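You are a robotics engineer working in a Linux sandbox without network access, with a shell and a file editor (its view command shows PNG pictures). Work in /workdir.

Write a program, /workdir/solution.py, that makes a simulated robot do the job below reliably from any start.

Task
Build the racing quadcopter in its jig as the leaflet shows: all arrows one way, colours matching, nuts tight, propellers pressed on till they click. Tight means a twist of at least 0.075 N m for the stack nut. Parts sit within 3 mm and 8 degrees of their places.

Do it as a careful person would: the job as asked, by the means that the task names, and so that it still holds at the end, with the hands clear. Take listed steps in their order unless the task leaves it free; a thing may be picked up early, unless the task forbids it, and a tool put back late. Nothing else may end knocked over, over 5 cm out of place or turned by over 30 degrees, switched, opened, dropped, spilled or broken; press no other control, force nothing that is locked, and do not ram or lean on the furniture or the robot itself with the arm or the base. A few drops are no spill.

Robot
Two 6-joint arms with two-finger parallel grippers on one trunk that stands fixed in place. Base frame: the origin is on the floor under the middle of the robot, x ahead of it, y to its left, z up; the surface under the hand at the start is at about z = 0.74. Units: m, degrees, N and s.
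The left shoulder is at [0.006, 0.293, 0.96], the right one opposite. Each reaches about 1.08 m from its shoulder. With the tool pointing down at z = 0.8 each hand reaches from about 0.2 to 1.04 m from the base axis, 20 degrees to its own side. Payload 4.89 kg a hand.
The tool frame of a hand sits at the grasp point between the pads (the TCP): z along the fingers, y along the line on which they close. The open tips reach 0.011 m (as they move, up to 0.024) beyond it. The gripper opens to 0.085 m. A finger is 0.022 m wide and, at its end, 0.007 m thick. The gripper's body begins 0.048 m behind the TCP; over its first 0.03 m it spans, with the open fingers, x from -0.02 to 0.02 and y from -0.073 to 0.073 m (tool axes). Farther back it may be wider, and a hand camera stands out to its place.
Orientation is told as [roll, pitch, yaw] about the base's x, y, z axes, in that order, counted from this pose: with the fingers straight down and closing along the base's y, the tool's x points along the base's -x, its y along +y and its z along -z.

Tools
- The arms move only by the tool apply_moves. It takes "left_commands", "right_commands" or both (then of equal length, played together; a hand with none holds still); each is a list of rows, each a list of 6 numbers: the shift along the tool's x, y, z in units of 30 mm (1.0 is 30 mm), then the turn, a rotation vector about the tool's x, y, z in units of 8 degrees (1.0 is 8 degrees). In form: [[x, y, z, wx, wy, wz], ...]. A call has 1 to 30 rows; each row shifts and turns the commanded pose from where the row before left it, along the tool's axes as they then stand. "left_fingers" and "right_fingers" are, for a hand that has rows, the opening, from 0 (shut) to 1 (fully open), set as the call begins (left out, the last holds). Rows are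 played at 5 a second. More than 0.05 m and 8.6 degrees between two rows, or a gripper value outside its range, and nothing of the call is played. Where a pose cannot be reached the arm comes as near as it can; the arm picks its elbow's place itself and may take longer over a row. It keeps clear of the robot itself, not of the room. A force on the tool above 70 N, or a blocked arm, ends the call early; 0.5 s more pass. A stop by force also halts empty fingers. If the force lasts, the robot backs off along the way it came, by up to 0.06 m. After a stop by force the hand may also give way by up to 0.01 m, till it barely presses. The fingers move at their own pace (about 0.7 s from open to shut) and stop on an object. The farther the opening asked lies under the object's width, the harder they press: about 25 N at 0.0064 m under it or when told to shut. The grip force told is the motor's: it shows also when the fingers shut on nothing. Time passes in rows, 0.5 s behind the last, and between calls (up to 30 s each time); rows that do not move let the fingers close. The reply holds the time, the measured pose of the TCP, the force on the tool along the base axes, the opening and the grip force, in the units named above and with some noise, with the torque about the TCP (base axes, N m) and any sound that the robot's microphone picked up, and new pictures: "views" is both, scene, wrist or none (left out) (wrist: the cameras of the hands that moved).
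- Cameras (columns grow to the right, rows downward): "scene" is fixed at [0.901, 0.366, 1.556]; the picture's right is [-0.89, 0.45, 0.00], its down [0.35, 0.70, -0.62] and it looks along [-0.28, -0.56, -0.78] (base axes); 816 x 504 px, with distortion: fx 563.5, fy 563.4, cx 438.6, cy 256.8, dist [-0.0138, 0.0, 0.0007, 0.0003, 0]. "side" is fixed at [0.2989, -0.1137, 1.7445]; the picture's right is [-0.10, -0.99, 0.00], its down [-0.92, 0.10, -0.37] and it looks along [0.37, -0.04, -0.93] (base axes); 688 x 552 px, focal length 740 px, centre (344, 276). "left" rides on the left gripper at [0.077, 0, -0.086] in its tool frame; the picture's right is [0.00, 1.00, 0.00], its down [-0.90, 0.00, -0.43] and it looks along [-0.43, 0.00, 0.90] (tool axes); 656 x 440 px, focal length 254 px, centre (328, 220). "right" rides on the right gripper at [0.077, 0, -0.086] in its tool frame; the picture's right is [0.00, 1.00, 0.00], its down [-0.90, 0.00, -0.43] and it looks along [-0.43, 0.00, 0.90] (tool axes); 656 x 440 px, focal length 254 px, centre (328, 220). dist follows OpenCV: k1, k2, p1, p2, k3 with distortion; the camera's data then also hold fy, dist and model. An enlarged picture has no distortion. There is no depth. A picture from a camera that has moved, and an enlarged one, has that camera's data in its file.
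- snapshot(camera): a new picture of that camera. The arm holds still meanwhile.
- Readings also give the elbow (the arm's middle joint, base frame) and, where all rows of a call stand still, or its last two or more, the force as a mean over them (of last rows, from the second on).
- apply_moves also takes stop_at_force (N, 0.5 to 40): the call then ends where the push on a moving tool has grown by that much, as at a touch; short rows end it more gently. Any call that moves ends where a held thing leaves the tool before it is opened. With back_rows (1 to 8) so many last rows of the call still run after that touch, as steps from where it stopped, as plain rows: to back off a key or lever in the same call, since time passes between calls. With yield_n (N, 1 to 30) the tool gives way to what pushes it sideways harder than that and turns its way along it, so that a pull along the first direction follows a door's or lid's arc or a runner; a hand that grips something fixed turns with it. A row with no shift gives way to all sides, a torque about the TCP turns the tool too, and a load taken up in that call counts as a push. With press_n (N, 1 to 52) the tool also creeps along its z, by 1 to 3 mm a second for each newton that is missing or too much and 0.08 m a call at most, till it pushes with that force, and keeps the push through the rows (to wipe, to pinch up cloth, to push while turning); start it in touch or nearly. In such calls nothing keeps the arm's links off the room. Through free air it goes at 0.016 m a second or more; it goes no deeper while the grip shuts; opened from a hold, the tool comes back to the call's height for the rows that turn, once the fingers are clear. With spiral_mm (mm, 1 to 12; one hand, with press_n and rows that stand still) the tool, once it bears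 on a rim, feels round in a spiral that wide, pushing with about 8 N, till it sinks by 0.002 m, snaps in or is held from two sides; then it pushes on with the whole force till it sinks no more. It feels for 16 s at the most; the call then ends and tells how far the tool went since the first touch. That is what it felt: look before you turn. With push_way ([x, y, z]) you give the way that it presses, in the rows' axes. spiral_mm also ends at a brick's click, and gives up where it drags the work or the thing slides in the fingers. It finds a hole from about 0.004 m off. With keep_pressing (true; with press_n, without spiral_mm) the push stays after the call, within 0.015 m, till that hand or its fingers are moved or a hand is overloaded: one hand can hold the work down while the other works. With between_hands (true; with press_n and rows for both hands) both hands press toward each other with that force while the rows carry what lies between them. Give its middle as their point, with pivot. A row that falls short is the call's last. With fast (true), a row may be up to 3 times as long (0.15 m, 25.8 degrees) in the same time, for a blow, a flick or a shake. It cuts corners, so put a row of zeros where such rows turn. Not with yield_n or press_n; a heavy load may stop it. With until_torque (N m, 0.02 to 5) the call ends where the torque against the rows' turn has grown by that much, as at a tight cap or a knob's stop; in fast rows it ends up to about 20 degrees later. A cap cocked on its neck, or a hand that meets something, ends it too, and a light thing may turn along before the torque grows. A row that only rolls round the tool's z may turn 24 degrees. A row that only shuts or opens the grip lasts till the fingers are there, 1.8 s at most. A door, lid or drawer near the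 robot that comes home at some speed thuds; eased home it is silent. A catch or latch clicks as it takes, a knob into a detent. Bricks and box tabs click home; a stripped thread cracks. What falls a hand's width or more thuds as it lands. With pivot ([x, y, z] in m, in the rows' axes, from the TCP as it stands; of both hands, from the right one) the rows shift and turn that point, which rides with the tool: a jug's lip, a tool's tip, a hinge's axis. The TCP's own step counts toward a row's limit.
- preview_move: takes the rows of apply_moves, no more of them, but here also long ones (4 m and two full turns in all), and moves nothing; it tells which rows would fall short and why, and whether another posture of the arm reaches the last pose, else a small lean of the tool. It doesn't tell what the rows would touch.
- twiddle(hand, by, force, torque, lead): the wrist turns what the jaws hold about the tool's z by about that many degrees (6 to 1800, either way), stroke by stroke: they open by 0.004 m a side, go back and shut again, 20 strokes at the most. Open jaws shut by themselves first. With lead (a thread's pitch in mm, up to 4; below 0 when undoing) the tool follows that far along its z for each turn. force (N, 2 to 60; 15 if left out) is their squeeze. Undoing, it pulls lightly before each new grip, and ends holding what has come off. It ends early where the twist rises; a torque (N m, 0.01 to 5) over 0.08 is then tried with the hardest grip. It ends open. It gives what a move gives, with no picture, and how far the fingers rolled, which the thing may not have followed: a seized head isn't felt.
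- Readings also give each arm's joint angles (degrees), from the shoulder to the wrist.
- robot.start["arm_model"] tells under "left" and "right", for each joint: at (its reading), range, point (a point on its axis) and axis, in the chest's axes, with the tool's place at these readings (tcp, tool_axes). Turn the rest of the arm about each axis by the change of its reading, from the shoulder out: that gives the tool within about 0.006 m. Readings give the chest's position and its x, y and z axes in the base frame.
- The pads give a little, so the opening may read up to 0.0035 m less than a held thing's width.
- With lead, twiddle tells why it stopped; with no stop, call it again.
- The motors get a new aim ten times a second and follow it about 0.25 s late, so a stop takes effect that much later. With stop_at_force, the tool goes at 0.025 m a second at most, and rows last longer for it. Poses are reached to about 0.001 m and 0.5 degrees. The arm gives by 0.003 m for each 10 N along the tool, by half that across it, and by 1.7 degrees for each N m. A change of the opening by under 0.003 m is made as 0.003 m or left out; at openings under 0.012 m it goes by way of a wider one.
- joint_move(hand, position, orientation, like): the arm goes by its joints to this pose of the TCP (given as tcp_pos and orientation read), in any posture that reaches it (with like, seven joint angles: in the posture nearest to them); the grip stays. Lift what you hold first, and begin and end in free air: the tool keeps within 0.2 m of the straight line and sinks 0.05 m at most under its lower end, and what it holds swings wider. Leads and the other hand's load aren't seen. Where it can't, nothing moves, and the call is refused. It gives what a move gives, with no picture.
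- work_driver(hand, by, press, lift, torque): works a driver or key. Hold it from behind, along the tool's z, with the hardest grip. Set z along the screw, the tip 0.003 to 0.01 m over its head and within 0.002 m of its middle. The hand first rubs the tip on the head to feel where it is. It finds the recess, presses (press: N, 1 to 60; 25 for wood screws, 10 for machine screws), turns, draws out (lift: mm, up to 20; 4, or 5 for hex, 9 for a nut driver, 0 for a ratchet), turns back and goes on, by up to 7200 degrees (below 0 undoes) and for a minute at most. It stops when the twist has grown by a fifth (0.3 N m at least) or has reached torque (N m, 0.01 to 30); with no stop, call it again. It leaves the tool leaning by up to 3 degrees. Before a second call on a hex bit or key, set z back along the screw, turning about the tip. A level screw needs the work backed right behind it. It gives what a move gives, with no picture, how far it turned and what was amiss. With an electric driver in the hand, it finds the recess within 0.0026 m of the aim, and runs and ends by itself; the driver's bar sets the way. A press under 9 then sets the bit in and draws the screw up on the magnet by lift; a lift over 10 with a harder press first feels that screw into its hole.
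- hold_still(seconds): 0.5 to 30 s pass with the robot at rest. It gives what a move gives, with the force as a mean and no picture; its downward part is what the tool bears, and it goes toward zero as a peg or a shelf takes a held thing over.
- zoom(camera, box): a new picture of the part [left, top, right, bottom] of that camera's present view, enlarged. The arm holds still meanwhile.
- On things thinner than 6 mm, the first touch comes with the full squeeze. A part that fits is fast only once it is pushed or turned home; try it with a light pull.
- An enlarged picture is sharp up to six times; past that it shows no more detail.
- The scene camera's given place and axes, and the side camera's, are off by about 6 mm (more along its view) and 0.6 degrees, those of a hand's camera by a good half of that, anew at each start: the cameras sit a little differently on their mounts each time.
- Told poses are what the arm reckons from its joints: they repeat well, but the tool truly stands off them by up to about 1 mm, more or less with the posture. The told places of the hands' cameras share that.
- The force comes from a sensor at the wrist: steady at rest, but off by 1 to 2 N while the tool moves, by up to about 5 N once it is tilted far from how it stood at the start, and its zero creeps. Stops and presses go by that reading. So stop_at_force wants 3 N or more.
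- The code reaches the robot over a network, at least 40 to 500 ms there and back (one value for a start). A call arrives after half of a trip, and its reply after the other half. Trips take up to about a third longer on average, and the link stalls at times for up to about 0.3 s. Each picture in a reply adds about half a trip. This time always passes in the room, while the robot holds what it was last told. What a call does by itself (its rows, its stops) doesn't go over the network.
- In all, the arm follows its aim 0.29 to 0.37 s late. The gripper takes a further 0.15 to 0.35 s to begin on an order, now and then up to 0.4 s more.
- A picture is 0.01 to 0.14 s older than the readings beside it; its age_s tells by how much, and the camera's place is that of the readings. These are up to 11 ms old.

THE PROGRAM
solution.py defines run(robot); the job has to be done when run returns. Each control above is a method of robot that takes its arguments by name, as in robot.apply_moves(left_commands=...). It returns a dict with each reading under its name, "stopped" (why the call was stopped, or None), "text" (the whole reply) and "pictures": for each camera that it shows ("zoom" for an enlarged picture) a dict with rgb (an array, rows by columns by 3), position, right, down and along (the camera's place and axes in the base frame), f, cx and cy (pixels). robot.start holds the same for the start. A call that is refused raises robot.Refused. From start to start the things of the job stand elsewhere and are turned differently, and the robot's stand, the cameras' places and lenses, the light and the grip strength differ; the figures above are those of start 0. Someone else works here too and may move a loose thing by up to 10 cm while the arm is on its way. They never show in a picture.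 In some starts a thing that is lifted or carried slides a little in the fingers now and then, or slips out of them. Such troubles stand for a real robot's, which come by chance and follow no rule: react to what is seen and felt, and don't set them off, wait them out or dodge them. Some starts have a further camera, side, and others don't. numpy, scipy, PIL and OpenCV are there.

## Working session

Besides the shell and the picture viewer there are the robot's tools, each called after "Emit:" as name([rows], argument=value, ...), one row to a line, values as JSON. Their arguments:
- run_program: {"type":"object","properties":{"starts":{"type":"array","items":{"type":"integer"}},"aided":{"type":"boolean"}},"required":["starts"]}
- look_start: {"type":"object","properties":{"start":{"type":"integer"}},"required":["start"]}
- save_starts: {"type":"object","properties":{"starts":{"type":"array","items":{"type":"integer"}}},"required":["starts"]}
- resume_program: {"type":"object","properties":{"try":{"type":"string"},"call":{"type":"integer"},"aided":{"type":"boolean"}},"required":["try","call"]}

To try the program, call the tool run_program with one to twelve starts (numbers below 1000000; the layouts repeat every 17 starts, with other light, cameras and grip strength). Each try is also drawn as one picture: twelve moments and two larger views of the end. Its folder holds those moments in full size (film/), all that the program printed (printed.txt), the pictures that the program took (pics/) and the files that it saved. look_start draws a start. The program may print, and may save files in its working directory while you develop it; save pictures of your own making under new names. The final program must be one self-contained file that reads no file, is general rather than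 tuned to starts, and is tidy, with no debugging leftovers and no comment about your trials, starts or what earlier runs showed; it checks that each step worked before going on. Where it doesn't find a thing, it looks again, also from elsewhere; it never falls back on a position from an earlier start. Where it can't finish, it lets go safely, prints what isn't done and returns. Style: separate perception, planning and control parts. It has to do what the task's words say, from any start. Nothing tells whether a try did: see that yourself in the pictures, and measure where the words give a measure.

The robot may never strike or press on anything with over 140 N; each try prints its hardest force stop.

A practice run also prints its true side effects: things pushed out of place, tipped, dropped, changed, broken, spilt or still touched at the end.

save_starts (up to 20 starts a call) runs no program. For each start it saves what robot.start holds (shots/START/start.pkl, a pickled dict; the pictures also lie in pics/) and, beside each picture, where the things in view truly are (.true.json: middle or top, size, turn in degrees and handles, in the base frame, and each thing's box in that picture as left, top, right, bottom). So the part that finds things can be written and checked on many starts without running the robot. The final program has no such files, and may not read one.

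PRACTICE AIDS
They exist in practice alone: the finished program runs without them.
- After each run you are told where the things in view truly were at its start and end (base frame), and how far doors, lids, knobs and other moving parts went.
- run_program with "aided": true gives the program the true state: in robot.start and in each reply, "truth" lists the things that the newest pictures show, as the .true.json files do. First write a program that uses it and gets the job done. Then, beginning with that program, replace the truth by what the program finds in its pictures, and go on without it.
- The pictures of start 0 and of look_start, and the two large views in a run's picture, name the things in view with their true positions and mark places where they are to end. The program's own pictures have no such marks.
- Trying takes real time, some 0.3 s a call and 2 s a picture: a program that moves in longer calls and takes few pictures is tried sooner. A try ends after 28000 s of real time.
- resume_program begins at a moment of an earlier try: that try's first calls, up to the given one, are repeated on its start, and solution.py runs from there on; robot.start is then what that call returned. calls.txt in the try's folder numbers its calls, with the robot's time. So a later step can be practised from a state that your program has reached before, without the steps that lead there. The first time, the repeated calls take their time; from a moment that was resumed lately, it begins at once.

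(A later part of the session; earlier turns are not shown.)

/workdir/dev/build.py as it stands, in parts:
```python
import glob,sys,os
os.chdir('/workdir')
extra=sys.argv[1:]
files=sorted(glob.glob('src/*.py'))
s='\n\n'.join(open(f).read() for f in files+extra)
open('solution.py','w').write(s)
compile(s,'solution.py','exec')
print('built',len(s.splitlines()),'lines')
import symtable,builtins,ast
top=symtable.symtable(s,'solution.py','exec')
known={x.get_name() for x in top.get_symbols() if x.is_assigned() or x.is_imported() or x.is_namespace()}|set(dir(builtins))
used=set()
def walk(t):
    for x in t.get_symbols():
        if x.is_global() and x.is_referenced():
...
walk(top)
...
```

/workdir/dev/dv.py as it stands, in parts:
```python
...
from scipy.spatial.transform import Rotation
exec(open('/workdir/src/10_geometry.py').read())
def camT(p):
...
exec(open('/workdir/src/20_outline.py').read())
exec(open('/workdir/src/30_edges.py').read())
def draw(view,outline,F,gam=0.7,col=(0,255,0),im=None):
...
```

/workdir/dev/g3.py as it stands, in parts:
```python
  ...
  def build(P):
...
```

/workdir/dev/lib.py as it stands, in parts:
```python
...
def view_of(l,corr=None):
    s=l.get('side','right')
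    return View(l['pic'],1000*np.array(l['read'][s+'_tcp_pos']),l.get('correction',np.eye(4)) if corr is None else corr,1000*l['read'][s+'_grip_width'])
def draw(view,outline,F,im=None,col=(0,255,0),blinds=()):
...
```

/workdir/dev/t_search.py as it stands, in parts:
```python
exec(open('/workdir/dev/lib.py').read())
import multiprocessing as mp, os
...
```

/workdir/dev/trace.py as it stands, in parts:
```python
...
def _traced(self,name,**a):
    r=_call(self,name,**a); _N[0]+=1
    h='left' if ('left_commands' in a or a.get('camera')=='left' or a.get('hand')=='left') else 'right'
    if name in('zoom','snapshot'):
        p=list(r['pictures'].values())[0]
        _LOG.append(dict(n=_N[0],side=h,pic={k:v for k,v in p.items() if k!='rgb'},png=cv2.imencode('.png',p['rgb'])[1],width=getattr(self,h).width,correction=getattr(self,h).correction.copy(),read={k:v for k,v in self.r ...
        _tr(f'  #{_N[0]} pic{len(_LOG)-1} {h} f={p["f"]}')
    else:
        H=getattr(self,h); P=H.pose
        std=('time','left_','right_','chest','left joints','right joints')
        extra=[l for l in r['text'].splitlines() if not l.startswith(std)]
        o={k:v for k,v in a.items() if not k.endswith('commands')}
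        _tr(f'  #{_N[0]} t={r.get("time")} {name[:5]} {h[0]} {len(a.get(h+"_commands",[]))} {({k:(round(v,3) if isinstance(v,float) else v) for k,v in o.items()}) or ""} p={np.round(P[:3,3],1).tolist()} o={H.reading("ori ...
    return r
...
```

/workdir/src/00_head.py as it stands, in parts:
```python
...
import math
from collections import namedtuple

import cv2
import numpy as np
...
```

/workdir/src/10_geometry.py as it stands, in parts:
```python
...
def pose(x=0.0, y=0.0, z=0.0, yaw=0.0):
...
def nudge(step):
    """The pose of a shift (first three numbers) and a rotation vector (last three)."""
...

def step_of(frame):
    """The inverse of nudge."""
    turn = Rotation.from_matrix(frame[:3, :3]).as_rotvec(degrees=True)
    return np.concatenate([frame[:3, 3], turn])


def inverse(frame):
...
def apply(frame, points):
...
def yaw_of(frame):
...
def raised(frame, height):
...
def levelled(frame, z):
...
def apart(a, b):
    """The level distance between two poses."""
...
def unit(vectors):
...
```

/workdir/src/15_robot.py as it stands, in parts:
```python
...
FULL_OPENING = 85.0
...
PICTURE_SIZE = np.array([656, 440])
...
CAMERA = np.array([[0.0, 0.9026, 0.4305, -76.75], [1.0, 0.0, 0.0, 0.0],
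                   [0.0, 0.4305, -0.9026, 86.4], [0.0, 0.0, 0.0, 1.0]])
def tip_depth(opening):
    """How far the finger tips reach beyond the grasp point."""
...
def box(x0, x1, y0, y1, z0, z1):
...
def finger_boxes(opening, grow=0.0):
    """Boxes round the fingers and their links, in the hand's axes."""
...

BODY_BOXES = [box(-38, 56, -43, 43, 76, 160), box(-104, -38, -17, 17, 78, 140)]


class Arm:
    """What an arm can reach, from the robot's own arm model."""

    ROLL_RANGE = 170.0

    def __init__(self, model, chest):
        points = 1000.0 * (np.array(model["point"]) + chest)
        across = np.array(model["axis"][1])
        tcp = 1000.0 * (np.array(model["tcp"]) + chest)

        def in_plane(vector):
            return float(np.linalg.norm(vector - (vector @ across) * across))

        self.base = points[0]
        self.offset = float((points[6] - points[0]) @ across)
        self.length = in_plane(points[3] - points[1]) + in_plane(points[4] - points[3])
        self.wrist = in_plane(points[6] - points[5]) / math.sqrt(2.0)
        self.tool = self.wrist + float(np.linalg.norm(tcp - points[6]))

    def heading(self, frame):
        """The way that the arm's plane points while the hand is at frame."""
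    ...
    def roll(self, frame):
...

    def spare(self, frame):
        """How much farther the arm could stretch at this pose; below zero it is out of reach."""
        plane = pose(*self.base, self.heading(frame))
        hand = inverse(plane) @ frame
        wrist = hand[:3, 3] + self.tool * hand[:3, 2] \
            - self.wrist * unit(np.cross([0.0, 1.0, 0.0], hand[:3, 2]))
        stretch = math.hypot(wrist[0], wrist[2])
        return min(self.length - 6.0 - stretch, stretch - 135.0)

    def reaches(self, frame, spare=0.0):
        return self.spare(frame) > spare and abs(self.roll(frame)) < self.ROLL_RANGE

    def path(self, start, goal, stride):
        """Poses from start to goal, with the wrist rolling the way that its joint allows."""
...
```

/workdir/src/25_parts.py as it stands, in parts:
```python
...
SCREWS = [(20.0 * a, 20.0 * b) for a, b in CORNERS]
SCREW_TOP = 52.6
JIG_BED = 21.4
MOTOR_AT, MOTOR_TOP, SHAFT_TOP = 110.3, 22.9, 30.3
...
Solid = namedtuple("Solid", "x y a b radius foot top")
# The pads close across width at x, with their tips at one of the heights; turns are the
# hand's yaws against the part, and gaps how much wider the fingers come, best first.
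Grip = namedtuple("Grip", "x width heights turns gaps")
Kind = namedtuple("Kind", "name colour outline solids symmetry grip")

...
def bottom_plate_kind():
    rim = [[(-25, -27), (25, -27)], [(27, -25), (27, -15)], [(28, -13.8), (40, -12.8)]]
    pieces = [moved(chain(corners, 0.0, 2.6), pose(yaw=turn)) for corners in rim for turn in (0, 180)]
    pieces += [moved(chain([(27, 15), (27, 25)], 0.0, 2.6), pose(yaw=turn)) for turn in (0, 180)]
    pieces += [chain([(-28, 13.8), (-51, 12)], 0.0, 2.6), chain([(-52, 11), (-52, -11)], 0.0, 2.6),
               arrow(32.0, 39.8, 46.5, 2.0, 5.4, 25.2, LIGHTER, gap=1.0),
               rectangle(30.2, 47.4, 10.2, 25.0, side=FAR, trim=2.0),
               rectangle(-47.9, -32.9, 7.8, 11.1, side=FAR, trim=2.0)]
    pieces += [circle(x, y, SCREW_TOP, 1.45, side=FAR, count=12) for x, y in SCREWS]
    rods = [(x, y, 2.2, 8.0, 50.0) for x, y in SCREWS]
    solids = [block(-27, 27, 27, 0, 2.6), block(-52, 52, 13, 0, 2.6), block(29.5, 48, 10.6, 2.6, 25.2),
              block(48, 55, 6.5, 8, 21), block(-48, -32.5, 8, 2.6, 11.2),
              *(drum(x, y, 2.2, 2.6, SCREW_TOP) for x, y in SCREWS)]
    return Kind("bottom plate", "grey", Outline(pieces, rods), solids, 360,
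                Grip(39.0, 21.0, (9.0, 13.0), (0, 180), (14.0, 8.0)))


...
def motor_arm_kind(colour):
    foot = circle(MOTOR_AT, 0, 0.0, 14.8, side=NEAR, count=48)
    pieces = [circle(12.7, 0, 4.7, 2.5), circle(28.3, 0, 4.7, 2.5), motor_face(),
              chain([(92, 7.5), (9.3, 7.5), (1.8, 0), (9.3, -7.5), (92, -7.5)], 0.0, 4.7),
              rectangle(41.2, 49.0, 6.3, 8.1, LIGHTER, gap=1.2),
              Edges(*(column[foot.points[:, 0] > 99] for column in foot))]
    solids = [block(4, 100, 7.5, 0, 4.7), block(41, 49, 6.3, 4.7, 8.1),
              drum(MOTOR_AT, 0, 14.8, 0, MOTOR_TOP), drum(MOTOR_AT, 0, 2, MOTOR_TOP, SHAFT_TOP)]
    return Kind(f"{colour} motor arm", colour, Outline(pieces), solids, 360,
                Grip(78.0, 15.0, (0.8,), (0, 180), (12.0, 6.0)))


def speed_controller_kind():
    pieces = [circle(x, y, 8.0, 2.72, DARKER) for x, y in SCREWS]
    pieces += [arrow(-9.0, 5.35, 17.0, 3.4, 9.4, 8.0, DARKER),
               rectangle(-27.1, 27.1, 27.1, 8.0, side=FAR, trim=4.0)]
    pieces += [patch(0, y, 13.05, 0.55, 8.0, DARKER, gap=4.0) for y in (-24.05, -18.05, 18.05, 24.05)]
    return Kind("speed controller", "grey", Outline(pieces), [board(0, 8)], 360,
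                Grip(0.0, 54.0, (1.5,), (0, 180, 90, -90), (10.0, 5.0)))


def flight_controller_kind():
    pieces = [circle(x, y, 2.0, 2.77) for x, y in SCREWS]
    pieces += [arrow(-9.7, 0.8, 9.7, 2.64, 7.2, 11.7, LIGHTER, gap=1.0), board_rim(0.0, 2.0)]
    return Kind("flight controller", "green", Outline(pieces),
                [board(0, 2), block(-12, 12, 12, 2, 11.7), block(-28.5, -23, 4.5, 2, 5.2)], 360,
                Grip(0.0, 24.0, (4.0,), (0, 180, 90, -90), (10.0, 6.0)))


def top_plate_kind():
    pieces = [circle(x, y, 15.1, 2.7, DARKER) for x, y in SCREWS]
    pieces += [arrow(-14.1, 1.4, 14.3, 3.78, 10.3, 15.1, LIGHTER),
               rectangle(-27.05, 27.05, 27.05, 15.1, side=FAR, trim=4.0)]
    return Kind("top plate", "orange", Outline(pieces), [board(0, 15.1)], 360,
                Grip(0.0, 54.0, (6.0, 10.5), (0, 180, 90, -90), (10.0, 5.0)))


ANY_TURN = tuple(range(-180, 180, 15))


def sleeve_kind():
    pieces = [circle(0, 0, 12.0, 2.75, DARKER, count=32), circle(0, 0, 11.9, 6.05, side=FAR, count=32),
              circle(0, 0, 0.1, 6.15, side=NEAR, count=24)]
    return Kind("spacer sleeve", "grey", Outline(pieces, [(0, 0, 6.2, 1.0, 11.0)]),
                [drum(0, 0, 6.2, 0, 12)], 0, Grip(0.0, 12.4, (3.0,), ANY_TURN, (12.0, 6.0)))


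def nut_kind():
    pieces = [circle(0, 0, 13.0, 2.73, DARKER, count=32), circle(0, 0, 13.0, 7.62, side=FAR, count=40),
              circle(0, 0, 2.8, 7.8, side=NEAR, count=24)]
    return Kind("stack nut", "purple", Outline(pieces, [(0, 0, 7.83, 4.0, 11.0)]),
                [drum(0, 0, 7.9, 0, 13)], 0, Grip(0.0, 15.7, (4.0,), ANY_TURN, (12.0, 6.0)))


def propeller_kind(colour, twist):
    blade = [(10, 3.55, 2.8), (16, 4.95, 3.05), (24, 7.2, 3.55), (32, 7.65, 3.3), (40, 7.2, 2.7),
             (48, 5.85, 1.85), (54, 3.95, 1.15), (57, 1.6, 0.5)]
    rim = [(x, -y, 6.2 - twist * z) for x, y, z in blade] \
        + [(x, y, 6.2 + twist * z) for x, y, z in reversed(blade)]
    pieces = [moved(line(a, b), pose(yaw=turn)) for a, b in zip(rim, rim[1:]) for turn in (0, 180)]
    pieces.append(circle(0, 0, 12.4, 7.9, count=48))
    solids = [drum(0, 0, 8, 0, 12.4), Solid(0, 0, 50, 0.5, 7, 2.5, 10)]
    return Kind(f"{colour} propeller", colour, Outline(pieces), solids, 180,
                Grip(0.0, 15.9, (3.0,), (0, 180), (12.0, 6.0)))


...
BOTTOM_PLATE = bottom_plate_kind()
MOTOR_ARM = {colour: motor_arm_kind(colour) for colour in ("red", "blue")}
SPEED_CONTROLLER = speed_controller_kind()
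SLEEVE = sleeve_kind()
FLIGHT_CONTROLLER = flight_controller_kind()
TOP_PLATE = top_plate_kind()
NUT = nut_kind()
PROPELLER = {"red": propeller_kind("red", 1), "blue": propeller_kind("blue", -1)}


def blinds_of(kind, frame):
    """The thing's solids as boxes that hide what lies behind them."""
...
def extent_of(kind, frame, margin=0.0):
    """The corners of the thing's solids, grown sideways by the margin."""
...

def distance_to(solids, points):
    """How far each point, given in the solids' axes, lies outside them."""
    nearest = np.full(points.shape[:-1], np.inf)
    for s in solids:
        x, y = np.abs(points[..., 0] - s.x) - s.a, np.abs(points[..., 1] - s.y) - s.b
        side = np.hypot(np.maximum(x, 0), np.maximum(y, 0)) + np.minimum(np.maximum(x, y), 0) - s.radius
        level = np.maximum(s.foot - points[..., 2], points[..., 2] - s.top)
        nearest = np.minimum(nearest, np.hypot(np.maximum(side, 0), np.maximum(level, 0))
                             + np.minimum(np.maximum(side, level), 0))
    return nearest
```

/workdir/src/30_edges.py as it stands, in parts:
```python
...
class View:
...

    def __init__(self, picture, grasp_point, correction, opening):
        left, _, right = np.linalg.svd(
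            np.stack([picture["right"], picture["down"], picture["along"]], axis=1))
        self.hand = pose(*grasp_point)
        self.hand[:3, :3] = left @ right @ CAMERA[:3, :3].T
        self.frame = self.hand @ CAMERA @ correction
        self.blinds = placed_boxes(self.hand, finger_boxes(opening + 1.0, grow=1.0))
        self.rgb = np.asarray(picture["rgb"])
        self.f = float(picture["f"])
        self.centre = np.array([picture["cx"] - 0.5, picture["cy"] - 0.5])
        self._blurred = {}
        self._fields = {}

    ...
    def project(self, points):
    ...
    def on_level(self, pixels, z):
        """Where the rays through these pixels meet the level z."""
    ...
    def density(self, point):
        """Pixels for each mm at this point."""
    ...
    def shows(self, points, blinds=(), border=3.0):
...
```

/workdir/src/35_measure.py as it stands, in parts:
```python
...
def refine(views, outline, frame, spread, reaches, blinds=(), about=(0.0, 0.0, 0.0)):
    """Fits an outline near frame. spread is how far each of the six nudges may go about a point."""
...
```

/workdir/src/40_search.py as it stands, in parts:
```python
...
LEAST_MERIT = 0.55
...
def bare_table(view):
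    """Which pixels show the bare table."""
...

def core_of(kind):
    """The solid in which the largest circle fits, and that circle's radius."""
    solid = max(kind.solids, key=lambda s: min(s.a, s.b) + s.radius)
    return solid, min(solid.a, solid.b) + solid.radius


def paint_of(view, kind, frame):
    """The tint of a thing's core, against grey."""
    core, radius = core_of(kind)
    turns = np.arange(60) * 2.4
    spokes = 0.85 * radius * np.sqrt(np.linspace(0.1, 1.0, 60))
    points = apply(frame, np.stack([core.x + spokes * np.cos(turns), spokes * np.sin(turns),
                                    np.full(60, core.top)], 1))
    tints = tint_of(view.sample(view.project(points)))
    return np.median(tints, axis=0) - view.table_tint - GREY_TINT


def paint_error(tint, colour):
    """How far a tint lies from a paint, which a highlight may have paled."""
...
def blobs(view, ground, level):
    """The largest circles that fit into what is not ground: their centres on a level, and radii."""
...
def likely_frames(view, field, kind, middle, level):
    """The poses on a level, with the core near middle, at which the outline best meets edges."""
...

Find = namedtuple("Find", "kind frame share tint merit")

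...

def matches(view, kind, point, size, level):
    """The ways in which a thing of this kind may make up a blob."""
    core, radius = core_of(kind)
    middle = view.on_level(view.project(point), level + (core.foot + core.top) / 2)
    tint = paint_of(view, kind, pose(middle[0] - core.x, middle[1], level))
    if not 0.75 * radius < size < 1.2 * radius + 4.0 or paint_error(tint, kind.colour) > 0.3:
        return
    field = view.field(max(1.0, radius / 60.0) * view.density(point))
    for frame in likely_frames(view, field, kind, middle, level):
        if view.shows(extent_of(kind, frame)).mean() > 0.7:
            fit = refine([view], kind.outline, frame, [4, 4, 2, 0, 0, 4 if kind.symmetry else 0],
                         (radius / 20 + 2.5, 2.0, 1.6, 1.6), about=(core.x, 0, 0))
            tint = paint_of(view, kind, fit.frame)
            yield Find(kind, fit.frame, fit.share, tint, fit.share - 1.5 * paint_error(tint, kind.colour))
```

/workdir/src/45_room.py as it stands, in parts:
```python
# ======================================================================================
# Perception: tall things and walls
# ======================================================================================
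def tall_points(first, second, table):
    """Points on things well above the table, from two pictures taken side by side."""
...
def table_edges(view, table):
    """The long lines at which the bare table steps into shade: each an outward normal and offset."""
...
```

```bash
cd /workdir
python3 - <<'E'
s=open('/workdir/src/10_geometry.py').read()
s=s.replace('''def step_of(frame):''','''def leaning(angle):
    return nudge([0.0, 0.0, 0.0, 0.0, angle, 0.0])


def step_of(frame):''')
open('/workdir/src/10_geometry.py','w').write(s)

s=open('/workdir/src/00_head.py').read()
s=s.replace("from collections import namedtuple\n","from collections import namedtuple\nfrom functools import lru_cache\n")
open('/workdir/src/00_head.py','w').write(s)

s=open('/workdir/src/15_robot.py').read()
s=s.replace('''BODY_BOXES = [box(-38, 56, -43, 43, 76, 160), box(-104, -38, -17, 17, 78, 140)]
''','''def skin(boxes, gap):
    """Points on the faces of boxes, at most gap apart."""
    points = []
    for middle, half in boxes:
        steps = [np.linspace(-1, 1, math.ceil(2 * size / gap) + 1) for size in half]
        grid = np.stack(np.meshgrid(*steps), -1).reshape(-1, 3)
        points.append(middle + half * grid[np.abs(grid).max(1) == 1])
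    return np.concatenate(points)


@lru_cache(maxsize=None)
def hand_skin(opening):
    """Points all over a hand and its camera, in the hand's axes."""
    fingers = finger_boxes(opening)
    body = [box(-38, 56, -43, 43, 76, 160), box(-104, -38, -17, 17, 78, 140)]
    return np.concatenate([skin(fingers[0::4] + fingers[1::4], 4.5), skin(fingers[2::4], 7.0),
                           skin(fingers[3::4] + body, 17.0)])
''')
s=s.replace('''        self.length = in_plane(points[3] - points[1]) + in_plane(points[4] - points[3])
''','''        self.upper, self.fore = in_plane(points[3] - points[1]), in_plane(points[4] - points[3])
''')
old=s[s.index('    def spare(self'):s.index('    def reaches(')]
s=s.replace(old,'''    def wrist_joints(self, frame):
        """The arm's plane, and in its axes the two joints between the hand and the forearm."""
        plane = pose(*self.base, self.heading(frame))
        hand = inverse(plane) @ frame
        outer = hand[:3, 3] + self.tool * hand[:3, 2]
        return plane, outer, outer - self.wrist * unit(np.cross([0.0, 1.0, 0.0], hand[:3, 2]))

    def spare(self, frame):
        """How much farther the arm could stretch at this pose; below zero it is out of reach."""
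        stretch = math.hypot(*self.wrist_joints(frame)[2][::2])
        return min(self.upper + self.fore - 6.0 - stretch, stretch - 135.0)

    def links(self, frame):
        """Points round the wrist and the forearm while the hand is at frame."""
        plane, outer, inner = self.wrist_joints(frame)
        stretch = math.hypot(inner[0], inner[2])
        bend = (self.upper ** 2 + stretch ** 2 - self.fore ** 2) / (2 * self.upper * stretch)
        rise = math.atan2(inner[2], inner[0]) + math.acos(np.clip(bend, -1, 1))
        elbow = self.upper * np.array([math.cos(rise), 0.0, math.sin(rise)])
        joints = [apply(inverse(plane) @ frame, [0, 0, 160.0]), outer, inner, inner * [1, 0, 1], elbow]
        spine = np.concatenate([np.linspace(a, b, 5) for a, b in zip(joints, joints[1:])])
        return apply(plane, (spine[:, None] + self.GIRTH).reshape(-1, 3))

''')
s=s.replace('''    ROLL_RANGE = 170.0
''','''    ROLL_RANGE = 165.0
    GIRTH = 52.0 * unit(skin([box(-1, 1, -1, 1, -1, 1)], 1.0))
''')
open('/workdir/src/15_robot.py','w').write(s)

s=open('/workdir/src/25_parts.py').read()
s=s.replace('''# The pads close across width at x, with their tips at one of the heights; turns are the
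# hand's yaws against the part, and gaps how much wider the fingers come, best first.
Grip = namedtuple("Grip", "x width heights turns gaps")
''','''# The pads close across width at x, their tips at that height, with the hand at one of the turns.
Grip = namedtuple("Grip", "x width height turns")
ANY_TURN = tuple(range(-180, 180, 15))
''').replace('''ANY_TURN = tuple(range(-180, 180, 15))


def sleeve_kind''','def sleeve_kind')
for a,b in (("Grip(39.0, 21.0, (9.0, 13.0), (0, 180), (14.0, 8.0))","Grip(39.0, 21.0, 9.0, (0, 180))"),
 ("Grip(78.0, 15.0, (0.8,), (0, 180), (12.0, 6.0))","Grip(MOTOR_AT, 28.0, 8.5, ANY_TURN)"),
 ("Grip(0.0, 54.0, (1.5,), (0, 180, 90, -90), (10.0, 5.0))","Grip(0.0, 54.0, 1.0, (0, 90, 180, -90))"),
 ("Grip(0.0, 24.0, (4.0,), (0, 180, 90, -90), (10.0, 6.0))","Grip(0.0, 24.0, 3.6, (0, 90, 180, -90))"),
 ("Grip(0.0, 54.0, (6.0, 10.5), (0, 180, 90, -90), (10.0, 5.0))","Grip(0.0, 54.0, 2.0, (0, 90, 180, -90))"),
 ("Grip(0.0, 12.4, (3.0,), ANY_TURN, (12.0, 6.0))","Grip(0.0, 12.4, 1.8, ANY_TURN)"),
 ("Grip(0.0, 15.7, (4.0,), ANY_TURN, (12.0, 6.0))","Grip(0.0, 15.7, 3.0, ANY_TURN)"),
 ("Grip(0.0, 15.9, (3.0,), (0, 180), (12.0, 6.0))","Grip(0.0, 15.9, 2.5, (0, 180))")):
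    assert a in s,a; s=s.replace(a,b)
s=s.replace('''PROPELLER = {"red": propeller_kind("red", 1), "blue": propeller_kind("blue", -1)}
''','''PROPELLER = {"red": propeller_kind("red", 1), "blue": propeller_kind("blue", -1)}
PARTS = [BOTTOM_PLATE, *MOTOR_ARM.values(), SPEED_CONTROLLER, SLEEVE, FLIGHT_CONTROLLER, TOP_PLATE,
         NUT, *PROPELLER.values()]
''')
s=s[:s.index('def distance_to(')]+'''def skin_of(kind):
    """Points all over the thing's solids, in its own axes."""
    return np.concatenate([apply(frame, skin([(np.zeros(3), half)], 8.0))
                           for frame, half in blinds_of(kind, np.eye(4))])


def beside(solid, points):
    """How far points, given in the thing's axes, lie to the side of one of its solids."""
    x, y = np.abs(points[..., 0] - solid.x) - solid.a, np.abs(points[..., 1] - solid.y) - solid.b
    return np.hypot(np.maximum(x, 0), np.maximum(y, 0)) - solid.radius


def core_of(kind):
    """The solid in which the largest circle fits, and that circle's radius."""
    solid = max(kind.solids, key=lambda s: min(s.a, s.b) + s.radius)
    return solid, min(solid.a, solid.b) + solid.radius


class Thing:
    """A thing of some kind at its place; merit tells how well it matched the pictures."""

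    def __init__(self, kind, frame, merit=1.0, tint=(0.0, 0.0), fixed=False):
        self.kind, self.frame, self.merit, self.tint, self.fixed = kind, frame, merit, tint, fixed

    @property
    def middle(self):
        return apply(self.frame, [core_of(self.kind)[0].x, 0.0, 0.0])

    def extent(self, margin=0.0):
        return extent_of(self.kind, self.frame, margin)

    def covers(self, point):
        local = apply(inverse(self.frame), point)
        return any(beside(solid, local) < 3.0 for solid in self.kind.solids)
'''
open('/workdir/src/25_parts.py','w').write(s)

s=open('/workdir/src/40_search.py').read()
old=s[s.index('def core_of('):s.index('def paint_of(')]
s=s.replace(old,'')
s=s[:s.index('Find = namedtuple')]+'''def matches(view, kind, point, size, level):
    """The ways in which a thing of this kind may make up a blob."""
    core, radius = core_of(kind)
    middle = view.on_level(view.project(point), level + (core.foot + core.top) / 2)
    tint = paint_of(view, kind, pose(middle[0] - core.x, middle[1], level))
    if not 0.75 * radius < size < 1.2 * radius + 4.0 or paint_error(tint, kind.colour) > 0.3:
        return
    field = view.field(max(1.0, radius / 60.0) * view.density(point))
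    for frame in likely_frames(view, field, kind, middle, level):
        if view.shows(apply(frame, kind.outline.edges.points)).mean() > 0.7:
            fit = refine([view], kind.outline, frame, [4, 4, 1.5, 0, 0, 4 if kind.symmetry else 0],
                         (radius / 20 + 2.5, 2.0, 1.6, 1.6), about=(core.x, 0, 0))
            tint = paint_of(view, kind, fit.frame)
            yield Thing(kind, levelled(fit.frame, level),
                        fit.share - 1.5 * paint_error(tint, kind.colour), tint)


def search(view, kinds, level, ground):
    """The things of these kinds that stand upright on a level; ground marks its bare pixels."""
    found = []
    for point, size in blobs(view, ground, level + 6.0):
        if not any(thing.covers(point) for thing in found):
            tried = [thing for kind in kinds for thing in matches(view, kind, point, size, level)]
            best = max(tried, key=lambda thing: thing.merit, default=None)
            if best is not None and best.merit > LEAST_MERIT:
                found.append(best)
    return found


def silhouettes(view, things, margin):
    """Which pixels the things cover."""
    mask = np.zeros(view.rgb.shape[:2], np.uint8)
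    for thing in things:
        for corners in thing.extent(margin).reshape(-1, 8, 3):
            if apply(inverse(view.frame), corners)[:, 2].min() > 10.0:
                cv2.fillConvexPoly(mask, cv2.convexHull(view.project(corners).astype(np.int32)), 1)
    return mask > 0
'''
open('/workdir/src/40_search.py','w').write(s)

s=open('/workdir/src/30_edges.py').read()
s=s.replace("def __init__(self, picture, grasp_point, correction, opening):","def __init__(self, picture, grasp_point, correction, opening, table_tint):")
s=s.replace("        self.f = float(picture[\"f\"])\n","        self.table_tint = table_tint\n        self.f = float(picture[\"f\"])\n")
open('/workdir/src/30_edges.py','w').write(s)
s=open('/workdir/dev/lib.py').read()
s=s.replace("1000*l['read'][s+'_grip_width'])","1000*l['read'][s+'_grip_width'],l.get('table_tint'))")
open('/workdir/dev/lib.py','w').write(s)
s=open('/workdir/dev/trace.py').read()
s=s.replace("correction=getattr(self,h).correction.copy(),","correction=getattr(self,h).correction.copy(),table_tint=getattr(self,h).table_tint,")
open('/workdir/dev/trace.py','w').write(s)

s=open('/workdir/src/45_room.py').read()
s=s.replace("# Perception: tall things and walls","# Perception: the room, with its tall things, its walls and what lies on the table")
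s+='''

def disc(radius):
    size = 2 * round(radius / Room.CELL) + 1
    return cv2.getStructuringElement(cv2.MORPH_ELLIPSE, (size, size))


def large_patches(mask, area):
    _, labels, sizes, _ = cv2.connectedComponentsWithStats(mask.astype(np.uint8))
    return (labels > 0) & (sizes[labels, cv2.CC_STAT_AREA] * Room.CELL ** 2 > area)


class Room:
    """The known things, the walls, and a map of how high everything else stands."""

    CELL = 3.0
    CORNER, SHAPE = np.array([0.0, -1200.0]), (500, 700)
    STRANGE_HEIGHT = 40.0       # what is allowed for things that are no parts and not tall

    def __init__(self, table):
        self.table = table
        self.things, self.walls = [], []
        self.tall = np.zeros(self.SHAPE, np.float32)
        self.strange = np.zeros(self.SHAPE, bool)
        self.seen = np.zeros(self.SHAPE, bool)
        self.places = self.CORNER + self.CELL * np.dstack(np.indices(self.SHAPE))
        self._heights = {}

    def cells(self, points):
        index = np.round((points[..., :2] - self.CORNER) / self.CELL).astype(int)
        index = np.clip(index, 0, np.array(self.SHAPE) - 1)
        return index[..., 0], index[..., 1]

    def add_relief(self, first, second):
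        """Takes in the tall things and the walls that a pair of pictures shows."""
        points = tall_points(first, second, self.table)
        relief = np.zeros(self.SHAPE, np.float32)
        np.maximum.at(relief, self.cells(points), points[:, 2] - self.table)
        relief *= large_patches(cv2.dilate(relief, disc(6)) > 0, 5000.0)
        points = points[relief[self.cells(points)] > 0]
        relief = cv2.dilate(cv2.morphologyEx(relief, cv2.MORPH_CLOSE, disc(30)), disc(9))
        self.tall = np.maximum(self.tall, relief)
        for normal, offset in table_edges(first, self.table) + table_edges(second, self.table):
            if offset > 0 and np.sum(points[:, :2] @ normal > offset + 20.0) <= 0.02 * len(points):
                self.walls.append((normal, offset))
        self._heights = {}

    def update(self, views):
        """Takes in what lies on the table as these pictures show it."""
        bare = [bare_table(view) for view in views]
        found = [thing for view, ground in zip(views, bare)
                 for thing in search(view, PARTS, self.table, ground)]
        self.things = [thing for thing in self.things if thing.fixed
                       or not any(view.shows(thing.extent(4.0)).all() for view in views)]
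        for thing in sorted(found, key=lambda thing: -thing.merit):
            if not any(old.covers(thing.middle) or thing.covers(old.middle) for old in self.things):
                self.things.append(thing)
        points = np.dstack([self.places, np.full(self.SHAPE, self.table)])
        shown, explained = np.zeros((2, *self.SHAPE), bool)
        for view, ground in zip(views, bare):
            pixels = view.project(points)
            inside = ((pixels > 0) & (pixels < PICTURE_SIZE - 1)).all(-1)
            inside[inside] = view.shows(points[inside])
            columns, rows = np.round(pixels[inside]).astype(int).T
            explained[inside] |= (ground | silhouettes(view, self.things, 4.0))[rows, columns]
            shown |= inside
        self.strange[shown] = large_patches(shown & ~explained, 70.0)[shown]
        self.seen |= shown
        self._heights = {}

    def heights(self, margin):
        if margin not in self._heights:
            heights = np.maximum(self.tall, self.strange * np.float32(self.STRANGE_HEIGHT))
            self._heights[margin] = cv2.dilate(heights, disc(margin))
        return self._heights[margin]

    def headroom(self, points, margin, without=None):
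        """How far the points stay above everything that is within margin to their sides."""
        least = (points[:, 2] - self.table - self.heights(margin)[self.cells(points)]).min()
        low = points[points[:, 2] < self.table + 90.0 + least]
        for thing in self.things:
            if thing is not without:
                near = low[np.hypot(*(low[:, :2] - thing.frame[:2, 3]).T) < 150.0 + margin]
                local = apply(inverse(thing.frame), near)
                for solid in thing.kind.solids if len(local) else ():
                    over = local[beside(solid, local) < margin, 2]
                    least = min(least, over.min(initial=np.inf) - solid.top)
        return float(least)

    def wall_gap(self, points):
        return min((offset - (points[:, :2] @ normal).max() for normal, offset in self.walls),
                   default=np.inf)
'''
open('/workdir/src/45_room.py','w').write(s)
E
cat > src/50_plan.py <<'E'
# ======================================================================================
# Planning: the leaflet's steps, and where a hand looks, grasps and travels
# ======================================================================================

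GRASP_GAP, RELEASE_GAP = 8.0, 6.0       # how much wider than a part the fingers open
WALL_GAP = 25.0
TRAVEL_MARGIN, TRAVEL_HEIGHT = 9.0, 36.0
FREE_VIEW = 9.0                         # the angle from the fingers' way that they hide least

# A part's place, in the axes of the thing that carries it (an index into the seats, or None for
# the jig). Its underside has to come down from the height entry to get there.
Seat = namedtuple("Seat", "kind carrier frame entry")
# The hand's pose in a part's axes, and the turn about the upright at which the part is put down.
Grasp = namedtuple("Grasp", "frame turn")


def leaflet_seats():
    """Every part's seat, in the order of the leaflet's steps."""
    def on_screws(kind, x, y, z, yaw=0.0):
        return Seat(kind, 0, pose(x, y, z, yaw), SCREW_TOP - z)

    arms = [("red", 45), ("blue", -45), ("red", -135), ("blue", 135)]
    crosswise = [SCREWS[index] for index in (0, 2, 1, 3)]
    return [Seat(BOTTOM_PLATE, None, pose(z=JIG_BED), 6.0),
            *(on_screws(MOTOR_ARM[colour], 0, 0, 2.9, yaw) for colour, yaw in arms),
            on_screws(SPEED_CONTROLLER, 0, 0, 8.2),
            *(on_screws(SLEEVE, x, y, 16.5) for x, y in SCREWS),
            on_screws(FLIGHT_CONTROLLER, 0, 0, 28.7),
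            on_screws(TOP_PLATE, 0, 0, 30.8),
            *(on_screws(NUT, x, y, 46.1) for x, y in crosswise),
            *(Seat(PROPELLER[colour], 1 + index, pose(MOTOR_AT, 0, MOTOR_TOP + 1.2, 90),
                   SHAFT_TOP - MOTOR_TOP - 1.2) for index, (colour, _) in enumerate(arms))]


def body_points(arm, frame, opening):
    return np.concatenate([apply(frame, hand_skin(round(opening))), arm.links(frame)])


def spacing(room, arm, frame, opening, without=None):
    """How well the hand fits in at this pose: the room to its sides (mm), or zero."""
    if not arm.reaches(frame, 12.0):
        return 0.0
    points = body_points(arm, frame, opening)
    if room.wall_gap(points) < WALL_GAP:
        return 0.0
    return next((margin for margin in (6.0, 4.0, 2.5, 1.2)
                 if room.headroom(points, margin, without) > 0.3), 0.0)


def route(room, arm, start, goal, points):
    """Poses from start to goal that lift the points, given in the hand's axes, over what is between."""
    frames = [start, *arm.path(start, goal, 30.0)]
    levels = []
    for frame in frames:
        body = np.concatenate([apply(frame, points), arm.links(frame)])
        lift = max(TRAVEL_MARGIN - room.headroom(body, TRAVEL_MARGIN),
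                   room.table + TRAVEL_HEIGHT - body[:, 2].min(), 0.0)
        levels.append(frame[2, 3] + lift)
    lifts = [max(levels[max(index - 1, 0):index + 2]) - frame[2, 3] if
             any(levels[near] > frames[near][2, 3] for near in range(len(frames))[max(index - 1, 0):index + 2])
             else 0.0 for index, frame in enumerate(frames)]
    return [raised(frame, lift) for frame, lift in zip(frames, lifts)]


def eye_pose(eye, target, yaw):
    """The hand's pose with its camera at eye and the target in the free part of its picture."""
    ahead, _, down = apply(inverse(pose(*eye, yaw)), target)
    lean = FREE_VIEW - math.degrees(math.atan2(ahead, -down))
    return pose(*eye, yaw) @ leaning(lean) @ pose(*-CAMERA[:3, 3])


def is_open(room, arm, frame):
    """Whether the arm reaches this pose and has plenty of room there."""
    points = body_points(arm, frame, FULL_OPENING)
    return arm.reaches(frame, 12.0) and room.wall_gap(points) > 2 * WALL_GAP \
        and room.headroom(points, 24.0) > 24.0


def viewpoint(room, arm, target, height):
    """A pose from which the camera looks down on the target, as steeply as there is room for."""
    above = np.asarray(target, float) + [0.0, 0.0, height]
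    home = np.array([520.0, 0.6 * arm.base[1], room.table + 450.0])
    frames = (eye_pose(above + share * (home - above), target, 0.0) for share in np.linspace(0, 1, 21))
    return next((frame for frame in frames if is_open(room, arm, frame)), eye_pose(home, target, 0.0))


def grasp_frame(grip, turn, lean=0.0):
    height = max(grip.height, 11.0 * abs(math.sin(math.radians(lean))) + 1.0)
    return pose(grip.x, 0.0, height, turn) @ leaning(lean) @ pose(z=tip_depth(grip.width))


def plan_fitting(room, arm, thing, place):
    """The best upright grasp with which a part can be taken and fitted at its place, or None."""
    grip, symmetry = thing.kind.grip, thing.kind.symmetry
    takes, puts = {}, {}
    for turn in grip.turns:
        take, put = thing.frame @ grasp_frame(grip, turn), place @ grasp_frame(grip, turn)
        view_distance = apart(put @ CAMERA, place)
        if view_distance < 135.0:
            takes[turn] = (spacing(room, arm, take, grip.width + GRASP_GAP, thing), arm.roll(take))
            puts[turn] = (spacing(room, arm, put, grip.width + RELEASE_GAP, thing), arm.roll(put),
                          view_distance)
    options = [(math.log(takes[a][0] * puts[b][0]) - puts[b][2] / 150.0
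                - (abs(takes[a][1] - puts[b][1]) + abs(puts[b][1])) / 600.0, a, b)
               for a in takes for b in puts
               if takes[a][0] and puts[b][0] and (not symmetry or (a - b) % symmetry == 0)]
    if not options:
        return None
    _, a, b = max(options)
    return Grasp(grasp_frame(grip, a), b - a)


def free_spots(room, thing):
    """Poses on the bare table, the nearest first, at which a part would have room all round."""
    clear = room.seen & ~room.strange
    clear = cv2.erode(clear.astype(np.uint8), disc(45)) > 0
    places = room.places[::6, ::6][clear[::6, ::6]]
    core = pose(-core_of(thing.kind)[0].x)
    points = skin_of(thing.kind)
    for x, y in sorted(places, key=lambda place: np.hypot(*(place - thing.middle[:2]))):
        for turn in (0, 45, -45, 90, -90) if thing.kind.symmetry else (0,):
            frame = pose(x, y, room.table, yaw_of(thing.frame) + turn) @ core
            yield frame, lambda: room.headroom(apply(frame, points), 21.0, thing) > -0.5


def plan_shift(room, arms, thing, place):
    """How to move a part to a spot from which the first arm can fit it: arm, grasp and spot."""
    grip = thing.kind.grip
    opening = grip.width + GRASP_GAP
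    grasps = []
    for lean in (0, 10, -10, 20, -20, 30, -30, 40):
        for arm in arms:
            for turn in grip.turns:
                frame = grasp_frame(grip, turn, lean)
                room_there = spacing(room, arm, thing.frame @ frame, opening, thing)
                if room_there:
                    grasps.append((abs(lean) / 20.0 + (arm is not arms[0]) * 0.6 - math.log(room_there)
                                   + abs(arm.roll(thing.frame @ frame)) / 400.0, arm, frame))
    grasps.sort(key=lambda grasp: grasp[0])
    for spot, is_free in free_spots(room, thing) if grasps else ():
        upright = spot @ grasp_frame(grip, 0)
        if arms[0].spare(upright) < 30.0 or room.wall_gap(arms[0].links(upright)) < 2 * WALL_GAP \
                or not is_free():
            continue
        was, thing.frame = thing.frame, spot
        fitting = plan_fitting(room, arms[0], thing, place)
        thing.frame = was
        for _, arm, frame in grasps[:6] if fitting else ():
            if spacing(room, arm, spot @ frame, opening, thing) >= 4.0:
                return arm, frame, spot
    return None
E
```

```text
(no output)
```

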